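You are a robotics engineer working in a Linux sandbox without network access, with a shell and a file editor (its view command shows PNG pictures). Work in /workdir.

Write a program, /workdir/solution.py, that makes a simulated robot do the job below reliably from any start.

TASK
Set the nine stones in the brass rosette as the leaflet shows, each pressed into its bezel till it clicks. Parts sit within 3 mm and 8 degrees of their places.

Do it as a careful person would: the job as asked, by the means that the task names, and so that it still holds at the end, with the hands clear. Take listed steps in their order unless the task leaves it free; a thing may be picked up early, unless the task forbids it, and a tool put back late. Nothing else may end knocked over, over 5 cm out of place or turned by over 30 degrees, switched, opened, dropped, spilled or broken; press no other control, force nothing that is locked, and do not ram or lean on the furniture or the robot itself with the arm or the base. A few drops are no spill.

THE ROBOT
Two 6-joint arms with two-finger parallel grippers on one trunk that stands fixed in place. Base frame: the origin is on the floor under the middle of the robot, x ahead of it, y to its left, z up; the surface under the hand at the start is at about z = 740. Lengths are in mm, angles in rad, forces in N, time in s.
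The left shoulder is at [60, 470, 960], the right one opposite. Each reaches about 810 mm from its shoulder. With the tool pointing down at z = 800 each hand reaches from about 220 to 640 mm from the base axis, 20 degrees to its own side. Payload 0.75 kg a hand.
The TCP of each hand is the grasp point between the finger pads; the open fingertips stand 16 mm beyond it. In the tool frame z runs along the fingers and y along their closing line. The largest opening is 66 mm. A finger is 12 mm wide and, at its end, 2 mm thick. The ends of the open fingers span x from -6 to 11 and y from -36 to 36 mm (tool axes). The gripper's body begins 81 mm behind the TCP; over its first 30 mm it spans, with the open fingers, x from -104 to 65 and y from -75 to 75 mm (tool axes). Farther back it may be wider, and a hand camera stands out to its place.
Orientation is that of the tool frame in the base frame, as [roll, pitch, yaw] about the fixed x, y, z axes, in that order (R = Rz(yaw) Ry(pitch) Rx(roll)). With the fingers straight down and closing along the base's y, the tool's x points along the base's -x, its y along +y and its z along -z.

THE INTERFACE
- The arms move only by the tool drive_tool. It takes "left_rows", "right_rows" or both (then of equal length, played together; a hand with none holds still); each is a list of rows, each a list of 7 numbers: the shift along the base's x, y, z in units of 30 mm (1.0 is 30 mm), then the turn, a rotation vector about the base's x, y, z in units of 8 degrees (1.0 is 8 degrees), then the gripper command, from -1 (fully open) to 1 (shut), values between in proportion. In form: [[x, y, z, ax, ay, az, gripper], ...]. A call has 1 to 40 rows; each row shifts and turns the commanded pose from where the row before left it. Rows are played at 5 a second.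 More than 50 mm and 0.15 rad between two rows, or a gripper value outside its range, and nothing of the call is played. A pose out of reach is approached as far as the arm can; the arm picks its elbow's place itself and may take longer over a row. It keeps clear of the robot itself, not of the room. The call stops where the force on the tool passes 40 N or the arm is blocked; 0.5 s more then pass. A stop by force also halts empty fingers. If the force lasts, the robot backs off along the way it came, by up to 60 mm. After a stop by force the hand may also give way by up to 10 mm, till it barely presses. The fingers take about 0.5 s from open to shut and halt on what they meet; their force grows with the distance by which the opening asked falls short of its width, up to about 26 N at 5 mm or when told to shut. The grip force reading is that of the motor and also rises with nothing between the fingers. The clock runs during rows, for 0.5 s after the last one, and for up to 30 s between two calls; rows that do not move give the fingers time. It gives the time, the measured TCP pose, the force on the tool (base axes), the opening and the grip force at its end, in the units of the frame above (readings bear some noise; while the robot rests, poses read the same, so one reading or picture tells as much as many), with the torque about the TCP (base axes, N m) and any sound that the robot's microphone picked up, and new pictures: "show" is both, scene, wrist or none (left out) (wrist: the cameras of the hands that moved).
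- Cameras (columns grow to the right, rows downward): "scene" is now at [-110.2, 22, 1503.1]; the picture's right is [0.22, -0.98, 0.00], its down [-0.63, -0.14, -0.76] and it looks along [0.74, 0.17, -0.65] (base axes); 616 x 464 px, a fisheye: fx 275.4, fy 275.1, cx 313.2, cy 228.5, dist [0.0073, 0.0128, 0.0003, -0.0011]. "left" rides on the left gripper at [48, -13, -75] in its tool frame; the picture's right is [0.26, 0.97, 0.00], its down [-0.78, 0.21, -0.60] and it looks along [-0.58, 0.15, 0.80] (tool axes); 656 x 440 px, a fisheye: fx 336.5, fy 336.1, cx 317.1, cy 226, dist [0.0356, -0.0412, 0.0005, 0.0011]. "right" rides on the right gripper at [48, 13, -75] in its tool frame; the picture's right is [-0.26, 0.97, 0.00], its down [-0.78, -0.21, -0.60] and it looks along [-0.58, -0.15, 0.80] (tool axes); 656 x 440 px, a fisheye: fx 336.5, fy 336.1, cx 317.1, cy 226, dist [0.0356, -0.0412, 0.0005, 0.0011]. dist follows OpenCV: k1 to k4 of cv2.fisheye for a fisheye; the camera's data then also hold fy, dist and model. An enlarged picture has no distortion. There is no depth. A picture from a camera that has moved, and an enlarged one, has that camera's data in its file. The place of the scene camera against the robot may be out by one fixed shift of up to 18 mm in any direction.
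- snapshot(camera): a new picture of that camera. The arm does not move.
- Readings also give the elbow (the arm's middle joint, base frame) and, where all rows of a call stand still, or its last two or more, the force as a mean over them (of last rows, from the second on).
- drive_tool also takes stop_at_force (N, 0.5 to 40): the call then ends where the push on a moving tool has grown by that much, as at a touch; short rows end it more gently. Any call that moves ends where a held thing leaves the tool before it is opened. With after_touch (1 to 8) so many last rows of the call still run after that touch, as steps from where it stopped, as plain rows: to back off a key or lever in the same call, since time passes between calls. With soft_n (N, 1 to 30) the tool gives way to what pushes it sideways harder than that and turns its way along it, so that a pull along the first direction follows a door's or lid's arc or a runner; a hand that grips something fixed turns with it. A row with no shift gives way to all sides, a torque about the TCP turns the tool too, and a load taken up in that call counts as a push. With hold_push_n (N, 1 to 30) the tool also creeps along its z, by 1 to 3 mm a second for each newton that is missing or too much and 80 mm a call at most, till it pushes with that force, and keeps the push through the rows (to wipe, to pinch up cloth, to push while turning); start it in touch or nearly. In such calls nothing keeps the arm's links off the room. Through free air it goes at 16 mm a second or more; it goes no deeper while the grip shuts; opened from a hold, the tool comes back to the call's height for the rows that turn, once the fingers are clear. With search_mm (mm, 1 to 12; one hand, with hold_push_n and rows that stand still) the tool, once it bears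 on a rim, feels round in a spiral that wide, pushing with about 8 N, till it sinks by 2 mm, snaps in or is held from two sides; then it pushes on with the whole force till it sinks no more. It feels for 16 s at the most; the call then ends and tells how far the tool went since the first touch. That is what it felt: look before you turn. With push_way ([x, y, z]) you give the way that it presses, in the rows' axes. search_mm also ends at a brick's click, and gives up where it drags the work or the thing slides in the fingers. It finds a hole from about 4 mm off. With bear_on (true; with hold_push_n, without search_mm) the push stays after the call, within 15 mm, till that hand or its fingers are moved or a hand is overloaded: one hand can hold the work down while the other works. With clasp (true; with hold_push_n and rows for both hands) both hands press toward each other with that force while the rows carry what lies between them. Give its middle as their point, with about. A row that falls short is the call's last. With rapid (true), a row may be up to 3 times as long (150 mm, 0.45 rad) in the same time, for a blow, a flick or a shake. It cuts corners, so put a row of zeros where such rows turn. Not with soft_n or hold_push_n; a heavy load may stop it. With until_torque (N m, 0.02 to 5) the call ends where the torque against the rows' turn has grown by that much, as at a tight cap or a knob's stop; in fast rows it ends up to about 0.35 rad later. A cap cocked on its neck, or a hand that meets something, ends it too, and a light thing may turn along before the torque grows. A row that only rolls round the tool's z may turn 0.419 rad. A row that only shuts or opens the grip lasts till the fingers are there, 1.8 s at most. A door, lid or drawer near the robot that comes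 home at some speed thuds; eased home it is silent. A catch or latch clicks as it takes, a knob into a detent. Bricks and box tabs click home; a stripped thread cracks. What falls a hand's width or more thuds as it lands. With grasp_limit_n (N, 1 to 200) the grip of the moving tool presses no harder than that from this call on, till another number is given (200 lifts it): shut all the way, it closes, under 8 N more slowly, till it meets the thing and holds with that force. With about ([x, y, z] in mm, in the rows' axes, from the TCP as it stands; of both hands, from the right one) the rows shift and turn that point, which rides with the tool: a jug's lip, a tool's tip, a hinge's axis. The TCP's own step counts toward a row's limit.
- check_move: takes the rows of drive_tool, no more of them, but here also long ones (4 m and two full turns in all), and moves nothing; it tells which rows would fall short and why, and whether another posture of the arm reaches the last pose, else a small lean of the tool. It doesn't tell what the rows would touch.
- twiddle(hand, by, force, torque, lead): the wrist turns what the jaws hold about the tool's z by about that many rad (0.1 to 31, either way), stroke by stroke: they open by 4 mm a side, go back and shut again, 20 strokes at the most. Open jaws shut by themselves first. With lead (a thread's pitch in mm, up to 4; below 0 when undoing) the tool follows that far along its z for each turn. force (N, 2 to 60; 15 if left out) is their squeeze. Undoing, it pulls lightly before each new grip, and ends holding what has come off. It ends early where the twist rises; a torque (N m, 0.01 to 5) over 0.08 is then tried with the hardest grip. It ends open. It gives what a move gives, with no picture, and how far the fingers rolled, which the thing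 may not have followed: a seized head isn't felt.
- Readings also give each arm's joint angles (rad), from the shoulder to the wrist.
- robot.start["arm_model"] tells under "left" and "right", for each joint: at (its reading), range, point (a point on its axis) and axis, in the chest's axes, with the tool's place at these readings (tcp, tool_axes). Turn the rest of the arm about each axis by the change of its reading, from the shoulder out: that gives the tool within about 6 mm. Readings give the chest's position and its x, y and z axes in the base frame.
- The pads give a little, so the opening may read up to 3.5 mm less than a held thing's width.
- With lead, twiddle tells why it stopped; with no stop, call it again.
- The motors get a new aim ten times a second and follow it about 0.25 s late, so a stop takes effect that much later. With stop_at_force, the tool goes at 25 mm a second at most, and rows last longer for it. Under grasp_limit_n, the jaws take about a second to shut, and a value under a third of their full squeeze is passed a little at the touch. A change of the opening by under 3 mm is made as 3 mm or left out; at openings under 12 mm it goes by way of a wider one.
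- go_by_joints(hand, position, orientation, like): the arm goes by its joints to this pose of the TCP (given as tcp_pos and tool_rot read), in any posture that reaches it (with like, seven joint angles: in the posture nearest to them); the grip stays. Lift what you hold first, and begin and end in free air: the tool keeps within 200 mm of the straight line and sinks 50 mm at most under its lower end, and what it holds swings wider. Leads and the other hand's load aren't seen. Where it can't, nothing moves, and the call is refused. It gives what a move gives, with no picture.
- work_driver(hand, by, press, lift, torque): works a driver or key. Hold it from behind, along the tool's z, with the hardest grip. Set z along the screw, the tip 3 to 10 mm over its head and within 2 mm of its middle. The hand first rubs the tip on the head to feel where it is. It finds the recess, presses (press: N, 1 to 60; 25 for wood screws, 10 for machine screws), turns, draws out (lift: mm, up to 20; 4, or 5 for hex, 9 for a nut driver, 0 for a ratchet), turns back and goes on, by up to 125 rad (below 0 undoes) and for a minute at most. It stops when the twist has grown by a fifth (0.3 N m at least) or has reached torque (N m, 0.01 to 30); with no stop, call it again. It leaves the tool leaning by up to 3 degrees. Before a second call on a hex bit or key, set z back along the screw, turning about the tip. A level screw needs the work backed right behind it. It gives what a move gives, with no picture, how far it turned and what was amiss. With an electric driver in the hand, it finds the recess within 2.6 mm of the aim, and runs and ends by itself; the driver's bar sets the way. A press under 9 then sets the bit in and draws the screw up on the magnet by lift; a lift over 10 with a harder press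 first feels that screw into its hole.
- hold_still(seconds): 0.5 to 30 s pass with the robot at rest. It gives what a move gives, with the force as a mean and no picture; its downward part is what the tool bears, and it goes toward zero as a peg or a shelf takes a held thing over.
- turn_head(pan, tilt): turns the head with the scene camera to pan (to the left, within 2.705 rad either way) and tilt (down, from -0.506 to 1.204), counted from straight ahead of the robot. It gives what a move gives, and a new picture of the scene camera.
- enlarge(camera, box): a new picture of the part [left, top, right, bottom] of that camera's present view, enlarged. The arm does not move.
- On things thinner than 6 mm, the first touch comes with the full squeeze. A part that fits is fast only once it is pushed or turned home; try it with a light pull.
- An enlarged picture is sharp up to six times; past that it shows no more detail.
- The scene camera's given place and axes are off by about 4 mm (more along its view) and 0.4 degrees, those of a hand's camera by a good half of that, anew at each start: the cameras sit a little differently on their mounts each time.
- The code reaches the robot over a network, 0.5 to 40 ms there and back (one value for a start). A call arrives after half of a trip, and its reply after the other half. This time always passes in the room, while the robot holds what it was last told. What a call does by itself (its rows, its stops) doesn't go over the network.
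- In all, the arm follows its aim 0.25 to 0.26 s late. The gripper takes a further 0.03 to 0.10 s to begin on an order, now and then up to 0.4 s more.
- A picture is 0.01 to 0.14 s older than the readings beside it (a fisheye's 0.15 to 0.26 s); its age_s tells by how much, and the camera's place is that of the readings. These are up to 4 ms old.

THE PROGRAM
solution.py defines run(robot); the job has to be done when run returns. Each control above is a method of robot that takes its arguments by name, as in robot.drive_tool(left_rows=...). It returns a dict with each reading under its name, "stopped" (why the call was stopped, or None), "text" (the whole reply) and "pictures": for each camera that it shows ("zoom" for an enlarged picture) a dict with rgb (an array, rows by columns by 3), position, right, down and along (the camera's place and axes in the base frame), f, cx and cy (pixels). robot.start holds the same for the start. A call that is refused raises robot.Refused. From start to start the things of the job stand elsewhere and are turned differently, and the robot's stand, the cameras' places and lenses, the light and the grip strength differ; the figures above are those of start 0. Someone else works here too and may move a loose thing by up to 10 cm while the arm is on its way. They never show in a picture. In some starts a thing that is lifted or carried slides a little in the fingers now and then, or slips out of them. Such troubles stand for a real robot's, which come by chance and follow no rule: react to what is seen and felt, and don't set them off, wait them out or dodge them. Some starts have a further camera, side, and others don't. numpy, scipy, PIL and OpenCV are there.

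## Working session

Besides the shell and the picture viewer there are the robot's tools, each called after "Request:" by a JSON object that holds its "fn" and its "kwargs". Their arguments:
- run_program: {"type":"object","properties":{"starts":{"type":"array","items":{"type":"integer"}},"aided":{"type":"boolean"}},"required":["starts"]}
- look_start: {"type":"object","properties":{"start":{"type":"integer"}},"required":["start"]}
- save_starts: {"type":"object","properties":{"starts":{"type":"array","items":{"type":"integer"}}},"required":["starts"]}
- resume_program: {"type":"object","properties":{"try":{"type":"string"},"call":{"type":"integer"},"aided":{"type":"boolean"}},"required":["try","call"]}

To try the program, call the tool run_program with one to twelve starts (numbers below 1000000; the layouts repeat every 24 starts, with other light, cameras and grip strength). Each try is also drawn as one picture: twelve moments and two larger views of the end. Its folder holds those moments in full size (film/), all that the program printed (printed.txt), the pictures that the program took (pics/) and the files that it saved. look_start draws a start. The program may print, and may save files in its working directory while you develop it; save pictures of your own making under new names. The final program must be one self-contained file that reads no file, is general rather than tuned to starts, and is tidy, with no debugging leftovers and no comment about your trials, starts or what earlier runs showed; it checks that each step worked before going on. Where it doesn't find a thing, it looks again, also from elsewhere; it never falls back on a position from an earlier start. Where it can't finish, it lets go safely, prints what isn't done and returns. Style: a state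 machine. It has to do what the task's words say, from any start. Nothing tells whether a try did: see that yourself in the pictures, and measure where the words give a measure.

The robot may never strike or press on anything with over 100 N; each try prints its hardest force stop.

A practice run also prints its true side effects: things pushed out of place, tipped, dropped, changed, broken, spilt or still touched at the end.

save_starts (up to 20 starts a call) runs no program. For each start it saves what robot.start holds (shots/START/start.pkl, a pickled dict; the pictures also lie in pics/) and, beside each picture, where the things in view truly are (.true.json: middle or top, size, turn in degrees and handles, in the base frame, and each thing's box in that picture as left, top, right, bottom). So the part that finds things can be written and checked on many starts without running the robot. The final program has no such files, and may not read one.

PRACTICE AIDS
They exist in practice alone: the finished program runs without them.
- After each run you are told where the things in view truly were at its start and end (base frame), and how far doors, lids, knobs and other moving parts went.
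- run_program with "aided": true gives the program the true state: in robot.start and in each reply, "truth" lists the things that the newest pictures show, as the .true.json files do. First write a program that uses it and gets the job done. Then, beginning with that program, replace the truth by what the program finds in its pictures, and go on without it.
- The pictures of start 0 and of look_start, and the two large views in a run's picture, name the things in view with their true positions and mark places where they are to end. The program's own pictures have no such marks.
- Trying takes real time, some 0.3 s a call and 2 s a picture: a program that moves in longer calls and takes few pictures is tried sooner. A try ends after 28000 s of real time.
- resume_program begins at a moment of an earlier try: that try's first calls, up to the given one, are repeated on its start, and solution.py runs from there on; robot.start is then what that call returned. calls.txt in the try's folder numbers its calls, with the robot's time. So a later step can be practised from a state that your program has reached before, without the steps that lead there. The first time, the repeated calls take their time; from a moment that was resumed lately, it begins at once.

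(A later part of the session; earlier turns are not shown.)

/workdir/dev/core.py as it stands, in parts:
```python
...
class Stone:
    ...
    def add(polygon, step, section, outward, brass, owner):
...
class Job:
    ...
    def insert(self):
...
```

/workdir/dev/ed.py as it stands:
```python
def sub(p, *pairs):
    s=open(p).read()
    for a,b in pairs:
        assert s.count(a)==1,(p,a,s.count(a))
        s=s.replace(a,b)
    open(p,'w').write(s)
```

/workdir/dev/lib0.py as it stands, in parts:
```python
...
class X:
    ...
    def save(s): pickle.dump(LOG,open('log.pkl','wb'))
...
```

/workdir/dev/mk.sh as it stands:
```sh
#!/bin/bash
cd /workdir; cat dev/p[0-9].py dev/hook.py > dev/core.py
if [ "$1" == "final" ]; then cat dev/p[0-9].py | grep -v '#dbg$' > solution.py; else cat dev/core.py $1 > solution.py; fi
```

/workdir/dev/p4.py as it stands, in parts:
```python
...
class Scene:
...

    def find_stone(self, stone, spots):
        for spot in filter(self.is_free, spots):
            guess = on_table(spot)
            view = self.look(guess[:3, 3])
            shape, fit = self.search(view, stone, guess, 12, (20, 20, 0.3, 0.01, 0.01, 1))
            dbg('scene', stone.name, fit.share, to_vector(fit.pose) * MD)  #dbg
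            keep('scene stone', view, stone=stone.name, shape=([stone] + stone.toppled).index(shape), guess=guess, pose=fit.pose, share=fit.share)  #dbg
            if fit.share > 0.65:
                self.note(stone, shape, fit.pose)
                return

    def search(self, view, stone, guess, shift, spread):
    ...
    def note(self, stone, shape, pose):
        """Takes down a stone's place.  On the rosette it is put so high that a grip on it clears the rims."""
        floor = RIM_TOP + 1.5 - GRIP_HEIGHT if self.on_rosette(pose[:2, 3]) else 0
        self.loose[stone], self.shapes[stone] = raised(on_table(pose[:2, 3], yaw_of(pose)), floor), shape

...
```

```bash
cd /workdir && grep -E "amethyst|== SEARCH" runs/042_start104/dbg.txt | grep -v "stray.* 0.00 0" | cut -c1-130 | head -40; grep -h "scene amethyst" runs/040_start80/dbg.txt runs/035_start56/dbg.txt | head -4; ls runs/042_start104/pics | head -30 | tr '\n' ' '; cat dev/show.py | head -30
```

```text
13 scene amethyst trapeze 0.62 [ 617.58 -427.65  739.97    0.33    0.56 -126.53]
28 scene amethyst trapeze 0.62 [ 617.6  -427.66  739.97    0.33    0.55 -126.56]
42 scene amethyst trapeze 0.62 [ 617.58 -427.66  739.97    0.31    0.55 -126.58]
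73 scene amethyst trapeze 0.62 [ 617.63 -427.65  739.97    0.27    0.53 -126.64]
104 scene amethyst trapeze 0.63 [ 617.6  -427.63  739.97    0.46    0.54 -126.52]
167 scene amethyst trapeze 0.62 [ 617.64 -427.59  739.97    0.36    0.58 -126.55]
198 scene amethyst trapeze 0.62 [ 617.6  -427.67  739.97    0.42    0.51 -126.49]
258 scene amethyst trapeze 0.60 [ 617.59 -427.63  739.97    0.33    0.59 -126.53]
330 scene amethyst trapeze 0.63 [ 617.57 -427.65  739.97    0.31    0.57 -126.57]
377 scene amethyst trapeze 0.61 [ 617.57 -427.65  739.97    0.33    0.56 -126.49]
443 scene amethyst trapeze 0.62 [ 617.59 -427.65  739.97    0.32    0.55 -126.54]
504 scene amethyst trapeze 0.61 [ 617.62 -427.58  739.97    0.38    0.59 -126.5 ]
564 scene amethyst trapeze 0.63 [ 617.62 -427.58  739.97    0.37    0.61 -126.46]
627 scene amethyst trapeze 0.63 [ 617.62 -427.58  739.97    0.34    0.59 -126.52]
627 == SEARCH amethyst trapeze
634 stray amethyst trapeze 0.69 70 [ 618.34 -430.64  740.19   -0.01    0.   -133.36]
634 stray amethyst trapeze 0.70 91 [ 618.93 -426.7   740.27    0.01   -0.01  122.22]
645 stray amethyst trapeze 0.76 97 [ 609.92 -423.67  739.35   -0.     -0.01  -95.86]
646 == DECIDE amethyst trapeze
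646 == TIP amethyst trapeze
648 SETBACK the amethyst trapeze doesn't lie as it seemed to
648 == RECOVER amethyst trapeze
651 == SURVEY amethyst trapeze
652 == DECIDE amethyst trapeze
652 == PICK amethyst trapeze
680 == INSERT amethyst trapeze
704 == PRESS amethyst trapeze
723 == SURVEY amethyst trapeze
727 == DECIDE amethyst trapeze
14 scene amethyst trapeze 0.63 [ 609.31 -427.85  739.97    0.2     0.64 -127.65]
29 scene amethyst trapeze 0.67 [ 609.31 -427.87  739.97    0.15    0.56 -127.76]
000_left.json 000_left.png 000_right.json 000_right.png 000_scene.json 000_scene.png 000_side.json 000_side.png 001_scene.json 001_scene.png 004_zoom.json 004_zoom.png 005_zoom.json 005_zoom.png 006_zoom.json 006_zoom.png 007_zoom.json 007_zoom.png 008_zoom.json 008_zoom.png 009_zoom.json 009_zoom.png 011_zoom.json 011_zoom.png 012_zoom.json 012_zoom.png 013_zoom.json 013_zoom.png 014_zoom.json 014_zoom.png """show.py RUN call... : draws the fits kept at these calls"""
import sys, json, glob; sys.path.insert(0,"/workdir/dev")
from core import *
from PIL import Image
BY={s.name:s for s in STONES}
def rundir(r): return r if r.startswith('runs/') else glob.glob('runs/%s*'%r)[0]
import functools
@functools.cache
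def logof(d): return pickle.load(open(d+'/log.pkl','rb'))
def picture(d,call):
    calls=[i for i,l in enumerate(logof(d)['log']) if l[0]=='enlarge']; k=max(i for i,c in enumerate(calls) if c<=call)
    f=sorted(glob.glob(d+'/pics/*_zoom.png'),key=lambda n:int(n.split('/')[-1].split('_')[0]))[k-len(calls)]; p=json.load(open(f[:-4]+'.json')); p['rgb']=np.array(Image.open(f).convert('RGB')); return p
def keeps(d): return logof(d)['keep']
def dots(im,px,c):
    for x,y in px: cv2.circle(im,(int(x*16),int(y*16)),12,c,-1,cv2.LINE_AA,4)
def draw(im,v,k,pose=None,c=None):
    pose=k['pose'] if pose is None else pose
    if k['kind']=='rosette': dots(im,v.pixels(pose,EDGE_SECTIONS[:,1]),c or (255,0,255))
    else: dots(im,v.pixels(pose,stone_edges(v,([BY[k['stone']]]+BY[k['stone']].toppled)[k.get('shape',0)],pose)[0]),c or (255,0,0))
def sheet(ims,nc,name='pics/show.png',w=1500):
    h,ww=ims[0].shape[:2]; ims=[cv2.resize(i,(ww,h)) for i in ims]
    while len(ims)%nc: ims.append(ims[0]*0)
    g=np.vstack([np.hstack(ims[i:i+nc]) for i in range(0,len(ims),nc)]); s=min(1,w/g.shape[1]); Image.fromarray(cv2.resize(g,None,fx=s,fy=s,interpolation=cv2.INTER_AREA)).save(name)
if __name__=='__main__':
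    d=rundir(sys.argv[1]); K=keeps(d); ims=[]
    for c in map(int,sys.argv[2:]):
        p=picture(d,c); im=p['rgb'].copy()
        for k in K:
            if k['call']==c: draw(im,View(p,k['camera']),k)
        cv2.putText(im,str(c),(5,25),0,.8,(255,255,255),2); ims.append(im)grep: runs/035_start56/dbg.txt: No such file or directory
```

```bash
cd /workdir && python3 dev/show.py 042_start104 13 634 645 648 && echo ok
```

```text
ok
```

View /workdir/pics/show.png

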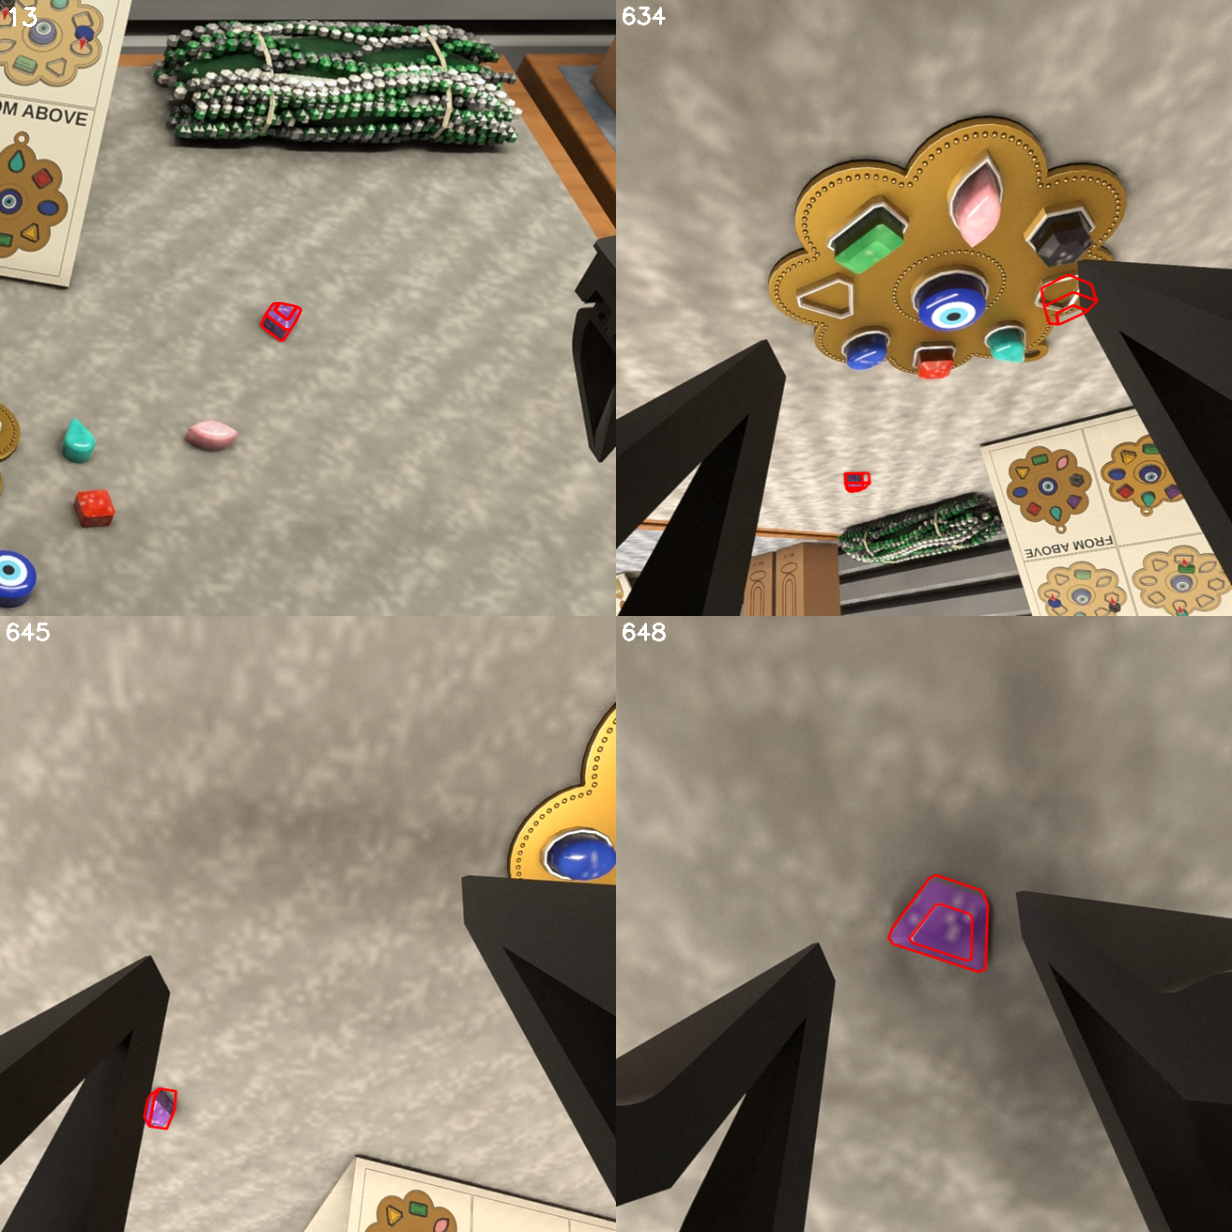

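```bash
cd /workdir && for d in runs/035* runs/040* runs/041* runs/042*; do grep -E "^[0-9]+ scene " $d/dbg.txt | grep -v rosette | python3 -c "
import sys,re
seen=set()
for l in sys.stdin:
    n=[float(x) for x in re.findall(r'-?\d+\.?\d*',l)]
    k=(l.split()[2],round(n[2]/10),round(n[3]/10))
    if 0.3<n[1]<0.72 and k not in seen: seen.add(k); print('$d'[5:],int(n[0]),k[0],n[1],round(n[2]),round(n[3]))
"; done
```

```text
035_start40 6 glass 0.41 557 -178
035_start41 6 glass 0.5 647 -209
035_start57 13 amethyst 0.7 352 -287
035_start59 262 onyx 0.7 299 151
035_start60 416 onyx 0.68 301 14
035_start60 423 onyx 0.71 328 94
035_start61 9 onyx 0.7 383 199
040_start65 6 glass 0.48 630 -214
040_start74 372 onyx 0.71 363 -17
040_start75 6 glass 0.35 414 -9
040_start76 6 glass 0.39 547 -235
040_start76 15 citrine 0.7 450 329
040_start76 433 onyx 0.68 332 1
040_start77 6 glass 0.38 559 -233
040_start80 6 glass 0.33 319 -35
040_start80 14 amethyst 0.63 609 -428
041_start81 13 amethyst 0.7 356 -289
041_start82 6 glass 0.41 395 -177
041_start85 13 amethyst 0.69 529 -308
041_start88 6 glass 0.38 572 -182
041_start89 6 glass 0.53 642 -220
042_start100 6 glass 0.44 563 -236
042_start101 6 glass 0.4 576 -236
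042_start103 14 citrine 0.69 478 269
042_start104 13 amethyst 0.62 618 -428
042_start107 69 onyx 0.7 328 241
042_start98 396 onyx 0.7 332 -2
042_start99 6 glass 0.35 415 -4
```

```bash
cd /workdir && python3 - <<'E'
import sys; sys.path.insert(0,'dev')
from ed import sub
sub('dev/p4.py',("""    def find_stone(self, stone, spots):
        for spot""","""    def find_stone(self, stone, spots):
        best = 0.57
        for spot"""),
("""            if fit.share > 0.65:
                self.note(stone, shape, fit.pose)
                return
""","""            if fit.share > best:
                best = fit.share
                self.note(stone, shape, fit.pose)
            if best > 0.65:
                return
"""))
E
dev/mk.sh; df -h /workdir | tail -1
```

```text
/dev/vda        252G  5.2G   76G   7% /
```

Request:
{"fn": "run_program", "kwargs": {"starts": [108,109,110,111,112,113,120,121,123,124,127,128]}}

```text
start 108: the program ran to its end; ended at 1050 s after 975 calls; force stops 0; side effects: none; picture: runs/043_start108/film.png
truly, at the start (base frame, mm): turquoise drop stone middle [595.0, 81.0, 748.0], turned 161.0 degrees; carnelian square stone middle [459.0, -269.0, 749.0], turned 69.0 degrees; lapis oval stone middle [337.0, -153.0, 749.0], turned 80.0 degrees; citrine triangle stone middle [531.0, 99.0, 749.0], turned 72.0 degrees; jade oblong stone middle [369.0, 102.0, 749.0], turned 108.0 degrees; rose quartz marquise stone middle [505.0, -201.0, 749.0], turned -166.0 degrees; onyx hexagon stone middle [511.0, 203.0, 749.0], turned -127.0 degrees; amethyst trapeze stone middle [536.0, -311.0, 748.0], turned 33.0 degrees; glass eye cabochon middle [502.0, 318.0, 749.0], turned 85.0 degrees; brass rosette middle [520.0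, -60.0, 745.0], turned -90.0 degrees
truly, at the end (base frame, mm): turquoise drop stone middle [578.0, -62.0, 754.0], turned -91.0 degrees; carnelian square stone middle [555.0, -108.0, 754.0], turned 89.0 degrees; lapis oval stone middle [509.0, -127.0, 754.0], turned -90.0 degrees; citrine triangle stone middle [460.0, -107.0, 754.0], turned 29.0 degrees; jade oblong stone middle [443.0, -60.0, 754.0], turned 89.0 degrees; rose quartz marquise stone middle [463.0, -14.0, 754.0], turned -91.0 degrees; onyx hexagon stone middle [510.0, 5.0, 754.0], turned -151.0 degrees; amethyst trapeze stone middle [558.0, -13.0, 754.0], turned -91.0 degrees; glass eye cabochon middle [509.0, -61.0, 754.0], turned 31.0 degrees
Setback: the lapis oval isn't where it was
All nine stones have clicked in.
The rosette lies 1 mm from where it lay at first.

start 109: the program ran to its end; ended at 881 s after 823 calls; force stops 0; side effects: none; picture: runs/043_start109/film.png
truly, at the start (base frame, mm): turquoise drop stone middle [559.0, 162.0, 748.0], turned -148.0 degrees; carnelian square stone middle [435.0, -317.0, 749.0], turned 22.0 degrees; lapis oval stone middle [405.0, -251.0, 749.0], turned -102.0 degrees; citrine triangle stone middle [416.0, 65.0, 749.0], turned 90.0 degrees; jade oblong stone middle [290.0, -8.0, 749.0], turned 71.0 degrees; rose quartz marquise stone middle [279.0, -237.0, 749.0], turned 23.0 degrees; onyx hexagon stone middle [371.0, 197.0, 749.0], turned -155.0 degrees; amethyst trapeze stone middle [521.0, -312.0, 748.0], turned 110.0 degrees; glass eye cabochon middle [546.0, 102.0, 749.0], turned 24.0 degrees; brass rosette middle [520.0, -110.0, 745.0], turned -90.0 degrees
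truly, at the end (base frame, mm): turquoise drop stone middle [579.0, -110.0, 754.0], turned -91.0 degrees; carnelian square stone middle [557.0, -157.0, 754.0], turned 0.0 degrees; lapis oval stone middle [511.0, -176.0, 754.0], turned -90.0 degrees; citrine triangle stone middle [462.0, -157.0, 754.0], turned 30.0 degrees; jade oblong stone middle [444.0, -110.0, 754.0], turned 90.0 degrees; rose quartz marquise stone middle [464.0, -64.0, 754.0], turned 91.0 degrees; onyx hexagon stone middle [510.0, -44.0, 754.0], turned -149.0 degrees; amethyst trapeze stone middle [558.0, -62.0, 754.0], turned -90.0 degrees; glass eye cabochon middle [510.0, -110.0, 754.0], turned -15.0 degrees
Setback: the citrine triangle isn't where it was
All nine stones have clicked in.
The rosette lies 0 mm from where it lay at first.

start 110: the program ran to its end; ended at 973 s after 904 calls; force stops 0; side effects: none; picture: runs/043_start110/film.png
truly, at the start (base frame, mm): turquoise drop stone middle [419.0, 226.0, 748.0], turned -15.0 degrees; carnelian square stone middle [553.0, -241.0, 749.0], turned 30.0 degrees; lapis oval stone middle [370.0, -176.0, 749.0], turned 97.0 degrees; citrine triangle stone middle [669.0, 75.0, 749.0], turned -133.0 degrees; jade oblong stone middle [479.0, 153.0, 749.0], turned -41.0 degrees; rose quartz marquise stone middle [493.0, -235.0, 749.0], turned -109.0 degrees; onyx hexagon stone middle [432.0, 74.0, 749.0], turned 125.0 degrees; amethyst trapeze stone middle [378.0, -295.0, 748.0], turned -101.0 degrees; glass eye cabochon middle [588.0, 210.0, 749.0], turned 90.0 degrees; brass rosette middle [520.0, -60.0, 745.0], turned -90.0 degrees
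truly, at the end (base frame, mm): turquoise drop stone middle [578.0, -61.0, 754.0], turned -91.0 degrees; carnelian square stone middle [556.0, -108.0, 754.0], turned 0.0 degrees; lapis oval stone middle [510.0, -127.0, 754.0], turned 90.0 degrees; citrine triangle stone middle [464.0, -109.0, 754.0], turned 150.0 degrees; jade oblong stone middle [444.0, -61.0, 754.0], turned -90.0 degrees; rose quartz marquise stone middle [464.0, -14.0, 754.0], turned -89.0 degrees; onyx hexagon stone middle [510.0, 5.0, 754.0], turned 90.0 degrees; amethyst trapeze stone middle [558.0, -13.0, 754.0], turned -90.0 degrees; glass eye cabochon middle [510.0, -61.0, 754.0], turned 32.0 degrees
Setback: the lapis oval doesn't lie as it seemed to
Setback: the amethyst trapeze doesn't lie as it seemed to
All nine stones have clicked in.
The rosette lies 1 mm from where it lay at first.

start 111: the program ran to its end; ended at 902 s after 848 calls; force stops 0; side effects: none; picture: runs/043_start111/film.png
truly, at the start (base frame, mm): turquoise drop stone middle [372.0, -203.0, 748.0], turned -36.0 degrees; carnelian square stone middle [620.0, -367.0, 749.0], turned -52.0 degrees; lapis oval stone middle [524.0, -415.0, 749.0], turned 109.0 degrees; citrine triangle stone middle [441.0, 188.0, 749.0], turned 115.0 degrees; jade oblong stone middle [543.0, 196.0, 749.0], turned 129.0 degrees; rose quartz marquise stone middle [573.0, -215.0, 749.0], turned 131.0 degrees; onyx hexagon stone middle [482.0, 101.0, 749.0], turned -16.0 degrees; amethyst trapeze stone middle [444.0, -276.0, 748.0], turned 173.0 degrees; glass eye cabochon middle [600.0, 281.0, 749.0], turned 117.0 degrees; brass rosette middle [520.0, -60.0, 745.0], turned -90.0 degrees
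truly, at the end (base frame, mm): turquoise drop stone middle [580.0, -60.0, 754.0], turned -91.0 degrees; carnelian square stone middle [558.0, -107.0, 754.0], turned 1.0 degrees; lapis oval stone middle [511.0, -126.0, 754.0], turned -88.0 degrees; citrine triangle stone middle [463.0, -106.0, 754.0], turned 30.0 degrees; jade oblong stone middle [445.0, -60.0, 754.0], turned 89.0 degrees; rose quartz marquise stone middle [465.0, -13.0, 754.0], turned 90.0 degrees; onyx hexagon stone middle [511.0, 6.0, 754.0], turned -30.0 degrees; amethyst trapeze stone middle [560.0, -12.0, 754.0], turned -90.0 degrees; glass eye cabochon middle [511.0, -60.0, 754.0], turned 60.0 degrees
All nine stones have clicked in.
The rosette lies 1 mm from where it lay at first.

start 112: the program ran to its end; ended at 987 s after 938 calls; force stops 0; side effects: none; picture: runs/043_start112/film.png
truly, at the start (base frame, mm): turquoise drop stone middle [358.0, 7.0, 748.0], turned -37.0 degrees; carnelian square stone middle [494.0, -324.0, 749.0], turned -146.0 degrees; lapis oval stone middle [570.0, -193.0, 749.0], turned -153.0 degrees; citrine triangle stone middle [542.0, 214.0, 749.0], turned 10.0 degrees; jade oblong stone middle [522.0, 87.0, 749.0], turned 80.0 degrees; rose quartz marquise stone middle [667.0, -262.0, 749.0], turned -176.0 degrees; onyx hexagon stone middle [371.0, -52.0, 749.0], turned 137.0 degrees; amethyst trapeze stone middle [619.0, -349.0, 748.0], turned -122.0 degrees; glass eye cabochon middle [486.0, 158.0, 749.0], turned 153.0 degrees
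truly, at the end (base frame, mm): turquoise drop stone middle [579.0, -59.0, 754.0], turned -89.0 degrees; carnelian square stone middle [558.0, -106.0, 754.0], turned -89.0 degrees; lapis oval stone middle [511.0, -126.0, 754.0], turned -89.0 degrees; citrine triangle stone middle [463.0, -107.0, 754.0], turned 31.0 degrees; jade oblong stone middle [444.0, -61.0, 754.0], turned 91.0 degrees; rose quartz marquise stone middle [463.0, -14.0, 754.0], turned -89.0 degrees; onyx hexagon stone middle [509.0, 6.0, 754.0], turned 90.0 degrees; amethyst trapeze stone middle [558.0, -11.0, 754.0], turned -89.0 degrees; glass eye cabochon middle [510.0, -60.0, 754.0], turned 140.0 degrees
Setback: the glass eye isn't where it was
All nine stones have clicked in.
The rosette lies 0 mm from where it lay at first.

start 113: the program ran to its end; ended at 1026 s after 943 calls; force stops 0; side effects: none; picture: runs/043_start113/film.png
truly, at the start (base frame, mm): turquoise drop stone middle [438.0, 233.0, 748.0], turned -154.0 degrees; carnelian square stone middle [576.0, -234.0, 749.0], turned 141.0 degrees; lapis oval stone middle [643.0, -219.0, 749.0], turned -128.0 degrees; citrine triangle stone middle [411.0, 167.0, 749.0], turned 89.0 degrees; jade oblong stone middle [529.0, 247.0, 749.0], turned -34.0 degrees; rose quartz marquise stone middle [587.0, 147.0, 749.0], turned 80.0 degrees; onyx hexagon stone middle [357.0, 295.0, 749.0], turned 8.0 degrees; amethyst trapeze stone middle [522.0, -177.0, 748.0], turned 72.0 degrees; glass eye cabochon middle [332.0, 24.0, 749.0], turned -120.0 degrees; brass rosette middle [520.0, -10.0, 745.0], turned -90.0 degrees
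truly, at the end (base frame, mm): turquoise drop stone middle [578.0, -10.0, 754.0], turned -90.0 degrees; carnelian square stone middle [557.0, -57.0, 754.0], turned -180.0 degrees; lapis oval stone middle [510.0, -77.0, 754.0], turned -88.0 degrees; citrine triangle stone middle [462.0, -57.0, 754.0], turned 31.0 degrees; jade oblong stone middle [444.0, -11.0, 754.0], turned -90.0 degrees; rose quartz marquise stone middle [463.0, 36.0, 754.0], turned 90.0 degrees; onyx hexagon stone middle [510.0, 55.0, 754.0], turned -30.0 degrees; amethyst trapeze stone middle [558.0, 38.0, 754.0], turned -90.0 degrees; glass eye cabochon middle [510.0, -11.0, 754.0], turned -131.0 degrees
All nine stones have clicked in.
The rosette lies 1 mm from where it lay at first.

start 120: the program ran to its end; ended at 973 s after 907 calls; force stops 0; side effects: none; picture: runs/043_start120/film.png
truly, at the start (base frame, mm): turquoise drop stone middle [378.0, -89.0, 748.0], turned -37.0 degrees; carnelian square stone middle [335.0, 108.0, 749.0], turned 18.0 degrees; lapis oval stone middle [510.0, -261.0, 749.0], turned 2.0 degrees; citrine triangle stone middle [434.0, 354.0, 749.0], turned 7.0 degrees; jade oblong stone middle [462.0, 173.0, 749.0], turned -63.0 degrees; rose quartz marquise stone middle [460.0, -131.0, 749.0], turned 110.0 degrees; onyx hexagon stone middle [635.0, 203.0, 749.0], turned 42.0 degrees; amethyst trapeze stone middle [642.0, -170.0, 748.0], turned 26.0 degrees; glass eye cabochon middle [470.0, 259.0, 749.0], turned 70.0 degrees; brass rosette middle [520.0, 40.0, 745.0], turned -90.0 degrees
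truly, at the end (base frame, mm): turquoise drop stone middle [579.0, 40.0, 754.0], turned -90.0 degrees; carnelian square stone middle [557.0, -7.0, 754.0], turned 90.0 degrees; lapis oval stone middle [511.0, -26.0, 754.0], turned 90.0 degrees; citrine triangle stone middle [462.0, -6.0, 754.0], turned 30.0 degrees; jade oblong stone middle [445.0, 40.0, 754.0], turned 90.0 degrees; rose quartz marquise stone middle [464.0, 87.0, 754.0], turned -90.0 degrees; onyx hexagon stone middle [511.0, 106.0, 754.0], turned 30.0 degrees; amethyst trapeze stone middle [559.0, 88.0, 754.0], turned -91.0 degrees; glass eye cabochon middle [511.0, 40.0, 754.0], turned 47.0 degrees
All nine stones have clicked in.
The rosette lies 1 mm from where it lay at first.

start 121: the program ran to its end; ended at 989 s after 939 calls; force stops 0; side effects: none; picture: runs/043_start121/film.png
truly, at the start (base frame, mm): turquoise drop stone middle [397.0, 319.0, 748.0], turned 64.0 degrees; carnelian square stone middle [532.0, -102.0, 749.0], turned -113.0 degrees; lapis oval stone middle [351.0, 8.0, 749.0], turned 49.0 degrees; citrine triangle stone middle [362.0, 167.0, 749.0], turned 100.0 degrees; jade oblong stone middle [334.0, -86.0, 749.0], turned 90.0 degrees; rose quartz marquise stone middle [533.0, -166.0, 749.0], turned -145.0 degrees; onyx hexagon stone middle [531.0, 209.0, 749.0], turned -18.0 degrees; glass eye cabochon middle [675.0, 151.0, 749.0], turned 0.0 degrees; brass rosette middle [520.0, 40.0, 745.0], turned -90.0 degrees; citrine shade middle [455.0, -1010.0, 776.0], turned -90.0 degrees
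truly, at the end (base frame, mm): turquoise drop stone middle [578.0, 41.0, 754.0], turned -90.0 degrees; carnelian square stone middle [557.0, -6.0, 754.0], turned 0.0 degrees; lapis oval stone middle [510.0, -25.0, 754.0], turned 91.0 degrees; citrine triangle stone middle [464.0, -8.0, 754.0], turned 150.0 degrees; jade oblong stone middle [444.0, 41.0, 754.0], turned 90.0 degrees; rose quartz marquise stone middle [463.0, 87.0, 754.0], turned -90.0 degrees; onyx hexagon stone middle [510.0, 107.0, 754.0], turned -30.0 degrees; amethyst trapeze stone middle [558.0, 89.0, 754.0], turned -90.0 degrees; glass eye cabochon middle [510.0, 41.0, 754.0], turned -28.0 degrees
All nine stones have clicked in.
The rosette lies 1 mm from where it lay at first.

start 123: the program ran to its end; ended at 1024 s after 955 calls; force stops 0; side effects: none; picture: runs/043_start123/film.png
truly, at the start (base frame, mm): turquoise drop stone middle [534.0, 260.0, 748.0], turned -17.0 degrees; carnelian square stone middle [418.0, -112.0, 749.0], turned 8.0 degrees; lapis oval stone middle [416.0, -9.0, 749.0], turned -83.0 degrees; citrine triangle stone middle [540.0, 120.0, 749.0], turned 0.0 degrees; jade oblong stone middle [454.0, 207.0, 749.0], turned 7.0 degrees; rose quartz marquise stone middle [602.0, -194.0, 749.0], turned 33.0 degrees; onyx hexagon stone middle [459.0, 155.0, 749.0], turned 8.0 degrees; amethyst trapeze stone middle [491.0, -188.0, 748.0], turned 157.0 degrees; glass eye cabochon middle [361.0, 61.0, 749.0], turned 176.0 degrees; brass rosette middle [570.0, -10.0, 745.0], turned -90.0 degrees
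truly, at the end (base frame, mm): turquoise drop stone middle [629.0, -9.0, 754.0], turned -90.0 degrees; carnelian square stone middle [608.0, -56.0, 754.0], turned 91.0 degrees; lapis oval stone middle [561.0, -75.0, 754.0], turned -90.0 degrees; citrine triangle stone middle [516.0, -55.0, 754.0], turned -90.0 degrees; jade oblong stone middle [495.0, -10.0, 754.0], turned 91.0 degrees; rose quartz marquise stone middle [514.0, 37.0, 754.0], turned 90.0 degrees; onyx hexagon stone middle [561.0, 57.0, 754.0], turned -29.0 degrees; amethyst trapeze stone middle [609.0, 39.0, 754.0], turned -90.0 degrees; glass eye cabochon middle [561.0, -9.0, 754.0], turned 156.0 degrees
All nine stones have clicked in.
The rosette lies 1 mm from where it lay at first.

start 124: the program ran to its end; ended at 1133 s after 1021 calls; force stops 0; side effects: none; picture: runs/043_start124/film.png
truly, at the start (base frame, mm): turquoise drop stone middle [326.0, 115.0, 748.0], turned 81.0 degrees; carnelian square stone middle [645.0, -229.0, 749.0], turned 37.0 degrees; lapis oval stone middle [554.0, -242.0, 749.0], turned 164.0 degrees; citrine triangle stone middle [462.0, 329.0, 749.0], turned 70.0 degrees; jade oblong stone middle [561.0, 138.0, 749.0], turned -165.0 degrees; rose quartz marquise stone middle [318.0, -222.0, 749.0], turned -76.0 degrees; onyx hexagon stone middle [505.0, 146.0, 749.0], turned 176.0 degrees; amethyst trapeze stone middle [365.0, -169.0, 748.0], turned -116.0 degrees; glass eye cabochon middle [389.0, 51.0, 749.0], turned -131.0 degrees; brass rosette middle [570.0, -10.0, 745.0], turned -90.0 degrees
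truly, at the end (base frame, mm): turquoise drop stone middle [629.0, -11.0, 754.0], turned -89.0 degrees; carnelian square stone middle [607.0, -57.0, 754.0], turned -90.0 degrees; lapis oval stone middle [561.0, -77.0, 754.0], turned -89.0 degrees; citrine triangle stone middle [512.0, -57.0, 754.0], turned 31.0 degrees; jade oblong stone middle [495.0, -11.0, 754.0], turned -90.0 degrees; rose quartz marquise stone middle [514.0, 36.0, 754.0], turned -89.0 degrees; onyx hexagon stone middle [561.0, 55.0, 754.0], turned 150.0 degrees; amethyst trapeze stone middle [609.0, 37.0, 754.0], turned -90.0 degrees; glass eye cabochon middle [561.0, -11.0, 754.0], turned -162.0 degrees
All nine stones have clicked in.
The rosette lies 1 mm from where it lay at first.

start 127: the program ran to its end; ended at 1094 s after 976 calls; force stops 0; side effects: none; picture: runs/043_start127/film.png
truly, at the start (base frame, mm): turquoise drop stone middle [350.0, 355.0, 748.0], turned -2.0 degrees; carnelian square stone middle [605.0, -103.0, 749.0], turned 1.0 degrees; lapis oval stone middle [491.0, -229.0, 749.0], turned -159.0 degrees; citrine triangle stone middle [469.0, 274.0, 749.0], turned -45.0 degrees; jade oblong stone middle [347.0, 14.0, 749.0], turned 13.0 degrees; rose quartz marquise stone middle [456.0, 169.0, 749.0], turned 68.0 degrees; onyx hexagon stone middle [619.0, 183.0, 749.0], turned 97.0 degrees; glass eye cabochon middle [602.0, 238.0, 749.0], turned -89.0 degrees; brass rosette middle [520.0, 40.0, 745.0], turned -90.0 degrees
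truly, at the end (base frame, mm): turquoise drop stone middle [578.0, 41.0, 754.0], turned -91.0 degrees; carnelian square stone middle [557.0, -6.0, 754.0], turned 90.0 degrees; lapis oval stone middle [510.0, -25.0, 754.0], turned -90.0 degrees; citrine triangle stone middle [465.0, -4.0, 754.0], turned -90.0 degrees; jade oblong stone middle [444.0, 41.0, 754.0], turned -90.0 degrees; rose quartz marquise stone middle [464.0, 88.0, 754.0], turned -91.0 degrees; onyx hexagon stone middle [510.0, 107.0, 754.0], turned 150.0 degrees; amethyst trapeze stone middle [558.0, 89.0, 754.0], turned -92.0 degrees; glass eye cabochon middle [510.0, 41.0, 754.0], turned 59.0 degrees
Setback: the left arm was stopped: stopped in row 5 (left hand): the held thing left the tool; the commanded pose is now the measured one
Setback: the glass eye isn't where it was
Setback: a pose is out of the left arm's reach
All nine stones have clicked in.
The rosette lies 1 mm from where it lay at first.

start 128: the program ran to its end; ended at 843 s after 824 calls; force stops 0; side effects: none; picture: runs/043_start128/film.png
truly, at the start (base frame, mm): turquoise drop stone middle [496.0, -246.0, 748.0], turned -87.0 degrees; carnelian square stone middle [435.0, -248.0, 749.0], turned 142.0 degrees; lapis oval stone middle [330.0, -29.0, 749.0], turned 141.0 degrees; citrine triangle stone middle [486.0, 103.0, 749.0], turned -116.0 degrees; jade oblong stone middle [381.0, 130.0, 749.0], turned -120.0 degrees; rose quartz marquise stone middle [499.0, -344.0, 749.0], turned -143.0 degrees; onyx hexagon stone middle [588.0, 91.0, 749.0], turned 56.0 degrees; amethyst trapeze stone middle [616.0, -427.0, 748.0], turned 97.0 degrees; glass eye cabochon middle [377.0, -180.0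, 749.0], turned -91.0 degrees; brass rosette middle [520.0, -110.0, 745.0], turned -90.0 degrees
truly, at the end (base frame, mm): turquoise drop stone middle [578.0, -109.0, 754.0], turned -89.0 degrees; carnelian square stone middle [557.0, -156.0, 754.0], turned -179.0 degrees; lapis oval stone middle [510.0, -176.0, 754.0], turned 91.0 degrees; citrine triangle stone middle [465.0, -155.0, 754.0], turned -89.0 degrees; jade oblong stone middle [444.0, -110.0, 754.0], turned -90.0 degrees; rose quartz marquise stone middle [462.0, -63.0, 754.0], turned -90.0 degrees; onyx hexagon stone middle [509.0, -44.0, 754.0], turned 31.0 degrees; amethyst trapeze stone middle [557.0, -61.0, 754.0], turned -89.0 degrees; glass eye cabochon middle [510.0, -110.0, 754.0], turned -66.0 degrees
All nine stones have clicked in.
The rosette lies 1 mm from where it lay at first.
```

```bash
cd /workdir && rm -rf dev_bak043 && mkdir dev_bak043 && cp dev/p[0-9].py dev_bak043/; grep -v -E "TEXT|creep|learn" runs/043_start127/dbg.txt | grep -B7 -A6 SETBACK | cut -c1-130 | head -60; echo; grep -v -E "TEXT|creep|learn" runs/043_start110/dbg.txt | grep -B2 SETBACK | cut -c1-130; grep -E "scene (lapis|ameth)" runs/043_start110/dbg.txt | cut -c1-100;  python3 dev/stats.py 042 043 | grep -v SURVEY | cut -c1-150
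```

```text
127 take left risk 0.08 width 37.19 q [ 0.41  1.16  0.62 -0.01  1.38 -2.76]
129   fallen [0.98]
129   stone 0.98 253 [-1.84 -0.68  2.83  0.05  0.01  0.73] 0
131   stone 0.98 253 [0.97 0.13 2.2  0.03 0.02 0.  ] 0
139 at grip [ 0.33 -0.97  1.02] [ 1.3 -0.2  1.6]
140 gripped 36.00 of 37.19 [ 0.66 -0.25  0.76]
141   first 0.95 [-0.39  0.17 -0.06  0.01 -0.01 -1.16]
142 SETBACK the left arm was stopped: stopped in row 5 (left hand): the held thing left the tool; the commanded pose is now the me
142 == RECOVER glass eye
146 == SURVEY glass eye
148   fallen [0.9  0.97]
148 scene glass eye 0.90 [605.43 247.99 740.02   0.19  -0.13  -0.12]
148 == DECIDE glass eye
148 == PICK glass eye
148 take left risk 0.08 width 37.20 q [ 0.41  1.15  0.64 -0.01  1.37  0.15]
150   fallen [0. 0.]
150   stone 0.00 0 [0. 0. 0. 0. 0. 0.] 0
150 SETBACK the glass eye isn't where it was
150 == RECOVER glass eye
153 == SURVEY glass eye
155   fallen [0.89 0.88]
155 scene glass eye 0.89 [583.87 176.23 740.03   0.14  -0.3    1.44]
155 == DECIDE glass eye
155 == PICK glass eye
155 take left risk 0.08 width 37.20 q [ 0.54  1.22  0.51 -0.02  1.44 -2.05]
155 SETBACK a pose is out of the left arm's reach
155 == RECOVER glass eye
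155 == SURVEY glass eye
157   fallen [0.89 0.86]
157 scene glass eye 0.89 [583.88 176.23 740.03   0.14  -0.31   1.66]
157 == DECIDE glass eye
157 == PICK glass eye

478   fallen [0.89]
478   stone 0.89 160 [ 6.08 12.3   0.11 -0.02  0.01 -0.45] 0
478 SETBACK the lapis oval doesn't lie as it seemed to
--
669   fallen [0.83]
669   stone 0.83 266 [  -1.71   -1.35    1.7    -0.05    0.06 -108.86] 0
669 SETBACK the amethyst trapeze doesn't lie as it seemed to
10 scene lapis oval 0.94 [ 373.08 -176.41  739.95    0.06    0.07  -83.03]
13 scene amethyst trapeze 0.78 [ 376.11 -295.6   739.99    0.16    0.68  141.94]
70 scene lapis oval 1.00 [ 449.29 -301.1   739.97    0.12   -0.13   75.73]
483 scene lapis oval 0.99 [ 401.6  -263.14  739.96    0.09   -0.17   76.6 ]
scene rosette   n=100 [0.86 0.88 0.96 0.98 0.98 0.99 0.99] 042_start97:240 043_start123:142
scene stone     n=399 [0.29 0.45 0.68 0.88 1.   1.   1.  ] 042_start102:6 043_start128:11
fingers         n=48 [0.67 0.69 0.74 0.98 1.   1.   1.  ] 043_start112:29 043_start108:16
rosette         n=1263 [0.53 0.62 0.67 0.8  0.96 0.97 0.98] 042_start103:537 043_start124:24
stone           n=749 [0.   0.59 0.71 0.87 1.   1.   1.  ] 042_start106:101 043_start128:484
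grip miss       n=481 [0.02 0.09 0.16 0.57 1.26 1.64 2.19] 043_start110:298 042_start99:537
grip dz         n=481 [-0.79 -0.52 -0.36  0.09  1.02  1.21  4.24] 043_start112:51 042_start99:537
width-          n=367 [-3.82 -1.71 -1.61 -1.26 -1.03 -0.99 -0.9 ] 042_start103:660 043_start121:214
first           n=367 [0.51 0.55 0.63 0.82 0.97 0.98 0.99] 043_start128:339 043_start120:264
down dz         n=150 [-5.34 -3.29 -2.55 -0.04  1.55  2.68  3.06] 042_start96:94 043_start113:782
follow          n=441 [0.43 0.81 0.85 0.94 0.98 0.98 0.99] 043_start121:885 042_start99:982
held            n=707 [0.34 0.45 0.64 0.81 0.97 0.98 0.99] 042_start102:683 042_start97:143
offsets/insert  n=220 [2.   2.   2.   2.   3.   6.43 8.  ] 042_start100:1044 042_start97:222
touch           n=216 [-2.35 -1.91 -1.65 -0.93 -0.21  0.14  0.59] 042_start98:146 043_start111:556
press Fz        n=524 [11.47 12.   12.81 17.28 23.43 28.87 30.7 ] 042_start104:720 042_start106:163
click force     n=216 [12. 12. 12. 12. 17. 22. 22.] 042_start100:1062 043_start128:158
```

View /workdir/pics/b.png

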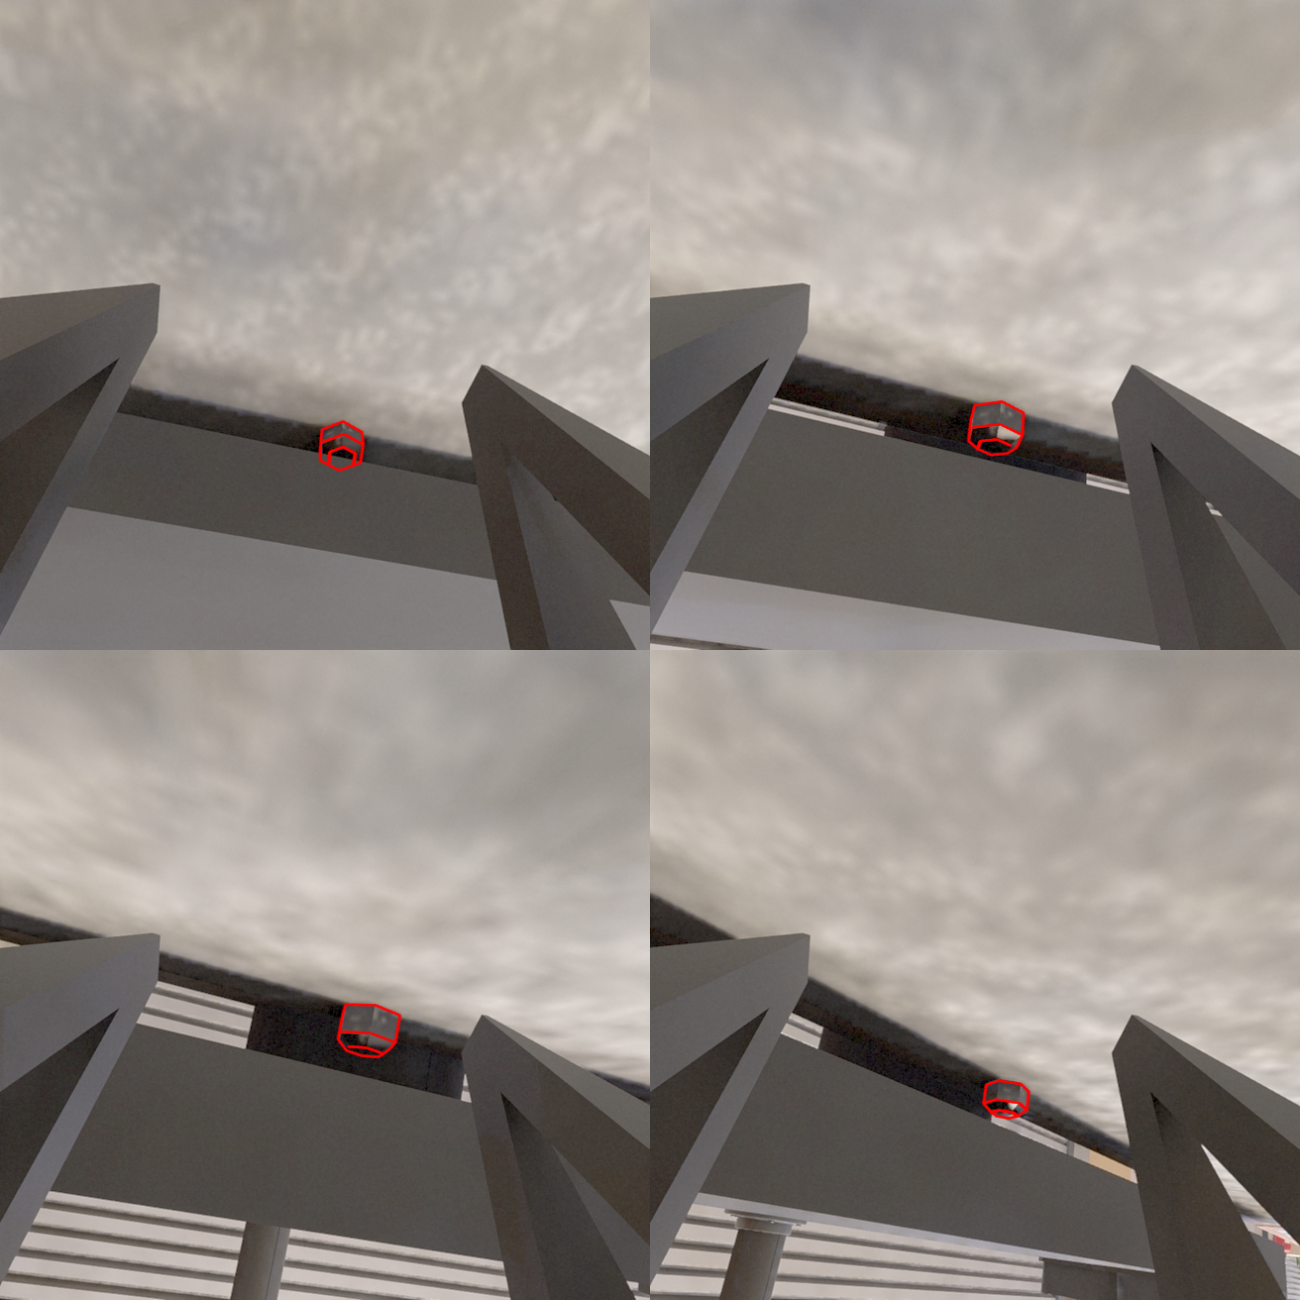

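```bash
cd /workdir && python3 -c "
from PIL import Image
import numpy as np
a,b=[np.array(Image.open('pics/%s.png'%n).resize((1100,550))) for n in('a','show')]
Image.fromarray(np.vstack([a,b])).save('pics/c.png')"; grep -E "^(88[5-9]|89[0-9]|90[0-9]) " runs/043_start121/dbg.txt | grep -v -E "learn" | cut -c1-200; time python3 dev/plansim.py | cut -c1-150
```

```text
885 follow 0.43 119 [ 6.86  3.2   0.01  0.   -0.    0.15] [517.32  41.61] 0.42
887    creep 12.6 way [ 0.   0.  -3.5] off [0.25 0.33] F [-8.2  9.1 -6.9]
888    creep 12.6 way [-0.  -0.3 -3.5] off [0.56 0.18] F [-12.1  12.   -7.1]
889    creep 12.7 way [ 0.   -0.16 -3.5 ] off [ 2.   -0.05] F [-15.8  15.8  -5.9]
890    creep 12.6 way [-0.32  0.04 -3.5 ] off [2.25 0.14] F [-10.8  10.8  -5.6]
891    creep 12.0 way [-0.57 -0.13 -3.5 ] off [3.26 0.22] F [-8.5  7.8 -5.7]
892    creep 4.1 way [-1.58 -0.2  -3.5 ] off [0.08 0.83] F [-5.8  5.6 -6. ]
893    creep 4.1 way [ 0.   -0.75 -1.5 ] off [0.22 0.55] F [-12.2  11.9  -6.5]
894    creep 4.1 way [ 0.  -0.5 -1.5] off [0.22 0.55] F [-13.   13.4  -7.1]
895    creep 4.1 way [ 0.  -0.5 -1.5] off [0.22 0.55] F [-12.9  12.8  -6.8]
896    creep 4.1 way [ 0.  -0.5 -1.5] off [0.22 0.55] F [-12.3  12.7  -6.2]
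897    creep 4.1 way [ 0.  -0.5 -1.5] off [0.22 0.55] F [-12.9  12.5  -7.2]
898    creep 4.1 way [ 0.  -0.5 -1.5] off [0.22 0.55] F [-13.3  12.7  -6.3]
899    creep 4.1 way [ 0.  -0.5 -1.5] off [0.22 0.55] F [-12.3  11.9  -5.8]
900    creep 4.1 way [ 0.  -0.5 -1.5] off [0.22 0.55] F [-12.2  13.1  -6.2]
901    creep 4.1 way [ 0.  -0.5 -1.5] off [0.22 0.55] F [-12.3  12.6  -5.8]
902    creep 4.1 way [ 0.  -0.5 -1.5] off [0.22 0.55] F [-12.7  11.8  -6.1]
903    creep 4.1 way [ 0.  -0.5 -1.5] off [0.22 0.55] F [-12.4  13.2  -6.2]
904    creep 4.1 way [ 0.  -0.5 -1.5] off [0.22 0.55] F [-13.2  12.6  -7.4]
905    creep 4.1 way [ 0.  -0.5 -1.5] off [0.22 0.55] F [-12.8  12.7  -6.4]
906    creep 4.1 way [ 0.  -0.5 -1.5] off [0.22 0.55] F [-12.9  11.8  -6.7]
908 == SURVEY citrine triangle
0 l [420. 135.] 1W540,240 6W330,0 2W540,240 3W555,255 4:390,0 5:390,0 7:330,0 12s
1 l [420. 135.] 8W345,270 0W600,240 1:315,45 5:330,0 6:330,0 7:330,0 10s
2 r [ 420. -135.] 0:330,0 1:330,0 2:330,0 3:330,0 5W570,-285 8:330,0 10s
3 r [ 390. -105.] 4W420,-255 6W345,-255 0:330,15 1:330,15 2:330,15 3:330,15 5W555,-240 8:330,15 17s
4 r [ 420. -135.] 7W360,-285 0:330,0 1:330,0 2:330,0 3:330,0 6W555,-255 8:330,0 17s
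5 l [435. 150.] 3W555,255 8W330,270 4:360,15 5:330,0 6:360,15 7:360,15 14s
6 r [ 435. -150.] 0:330,0 1:360,-15 2:360,-15 3:360,-15 6W330,-255 8:360,-15 13s
7 l [405. 120.] 5W375,270 3W540,225 4:330,0 6:330,0 7W600,120 7W540,210 13s
8 r [ 405. -120.] 0W375,-270 1:330,45 3:330,45 8:330,0 10s
9 r [ 480. -210.] 0:420,-60 2:360,-15 3:360,-15 7s
10 l [435. 150.] 3W330,270 1W555,255 4:330,0 6:360,15 7:360,15 9s
11 l [435. 150.] 7W510,285 1:360,15 5:360,15 6:330,0 8s
12 r [ 405. -120.] 4W330,-255 0:330,0 1:330,0 2:330,0 3:330,0 8:330,0 12s
13 r [ 405. -120.] 0:360,15 2:330,0 3:330,0 8:330,0 10s
14 r [ 405. -120.] 4W435,-285 0:330,0 1:330,0 2:330,0 3:330,0 8:525,-60 8W540,-210 16s
15 r [ 435. -150.] 2W330,-270 0:360,-15 1:360,-15 3:360,-15 8:360,-15 12s
16 r [ 435. -150.] 0:405,0 1:405,0 5W555,-255 8:360,-15 9s
17 r [ 405. -120.] 1:330,0 2:330,0 3:330,0 4W570,-300 5:330,0 8:330,0 12s
real	3m29.437s
user	3m29.375s
sys	0m0.108s
```

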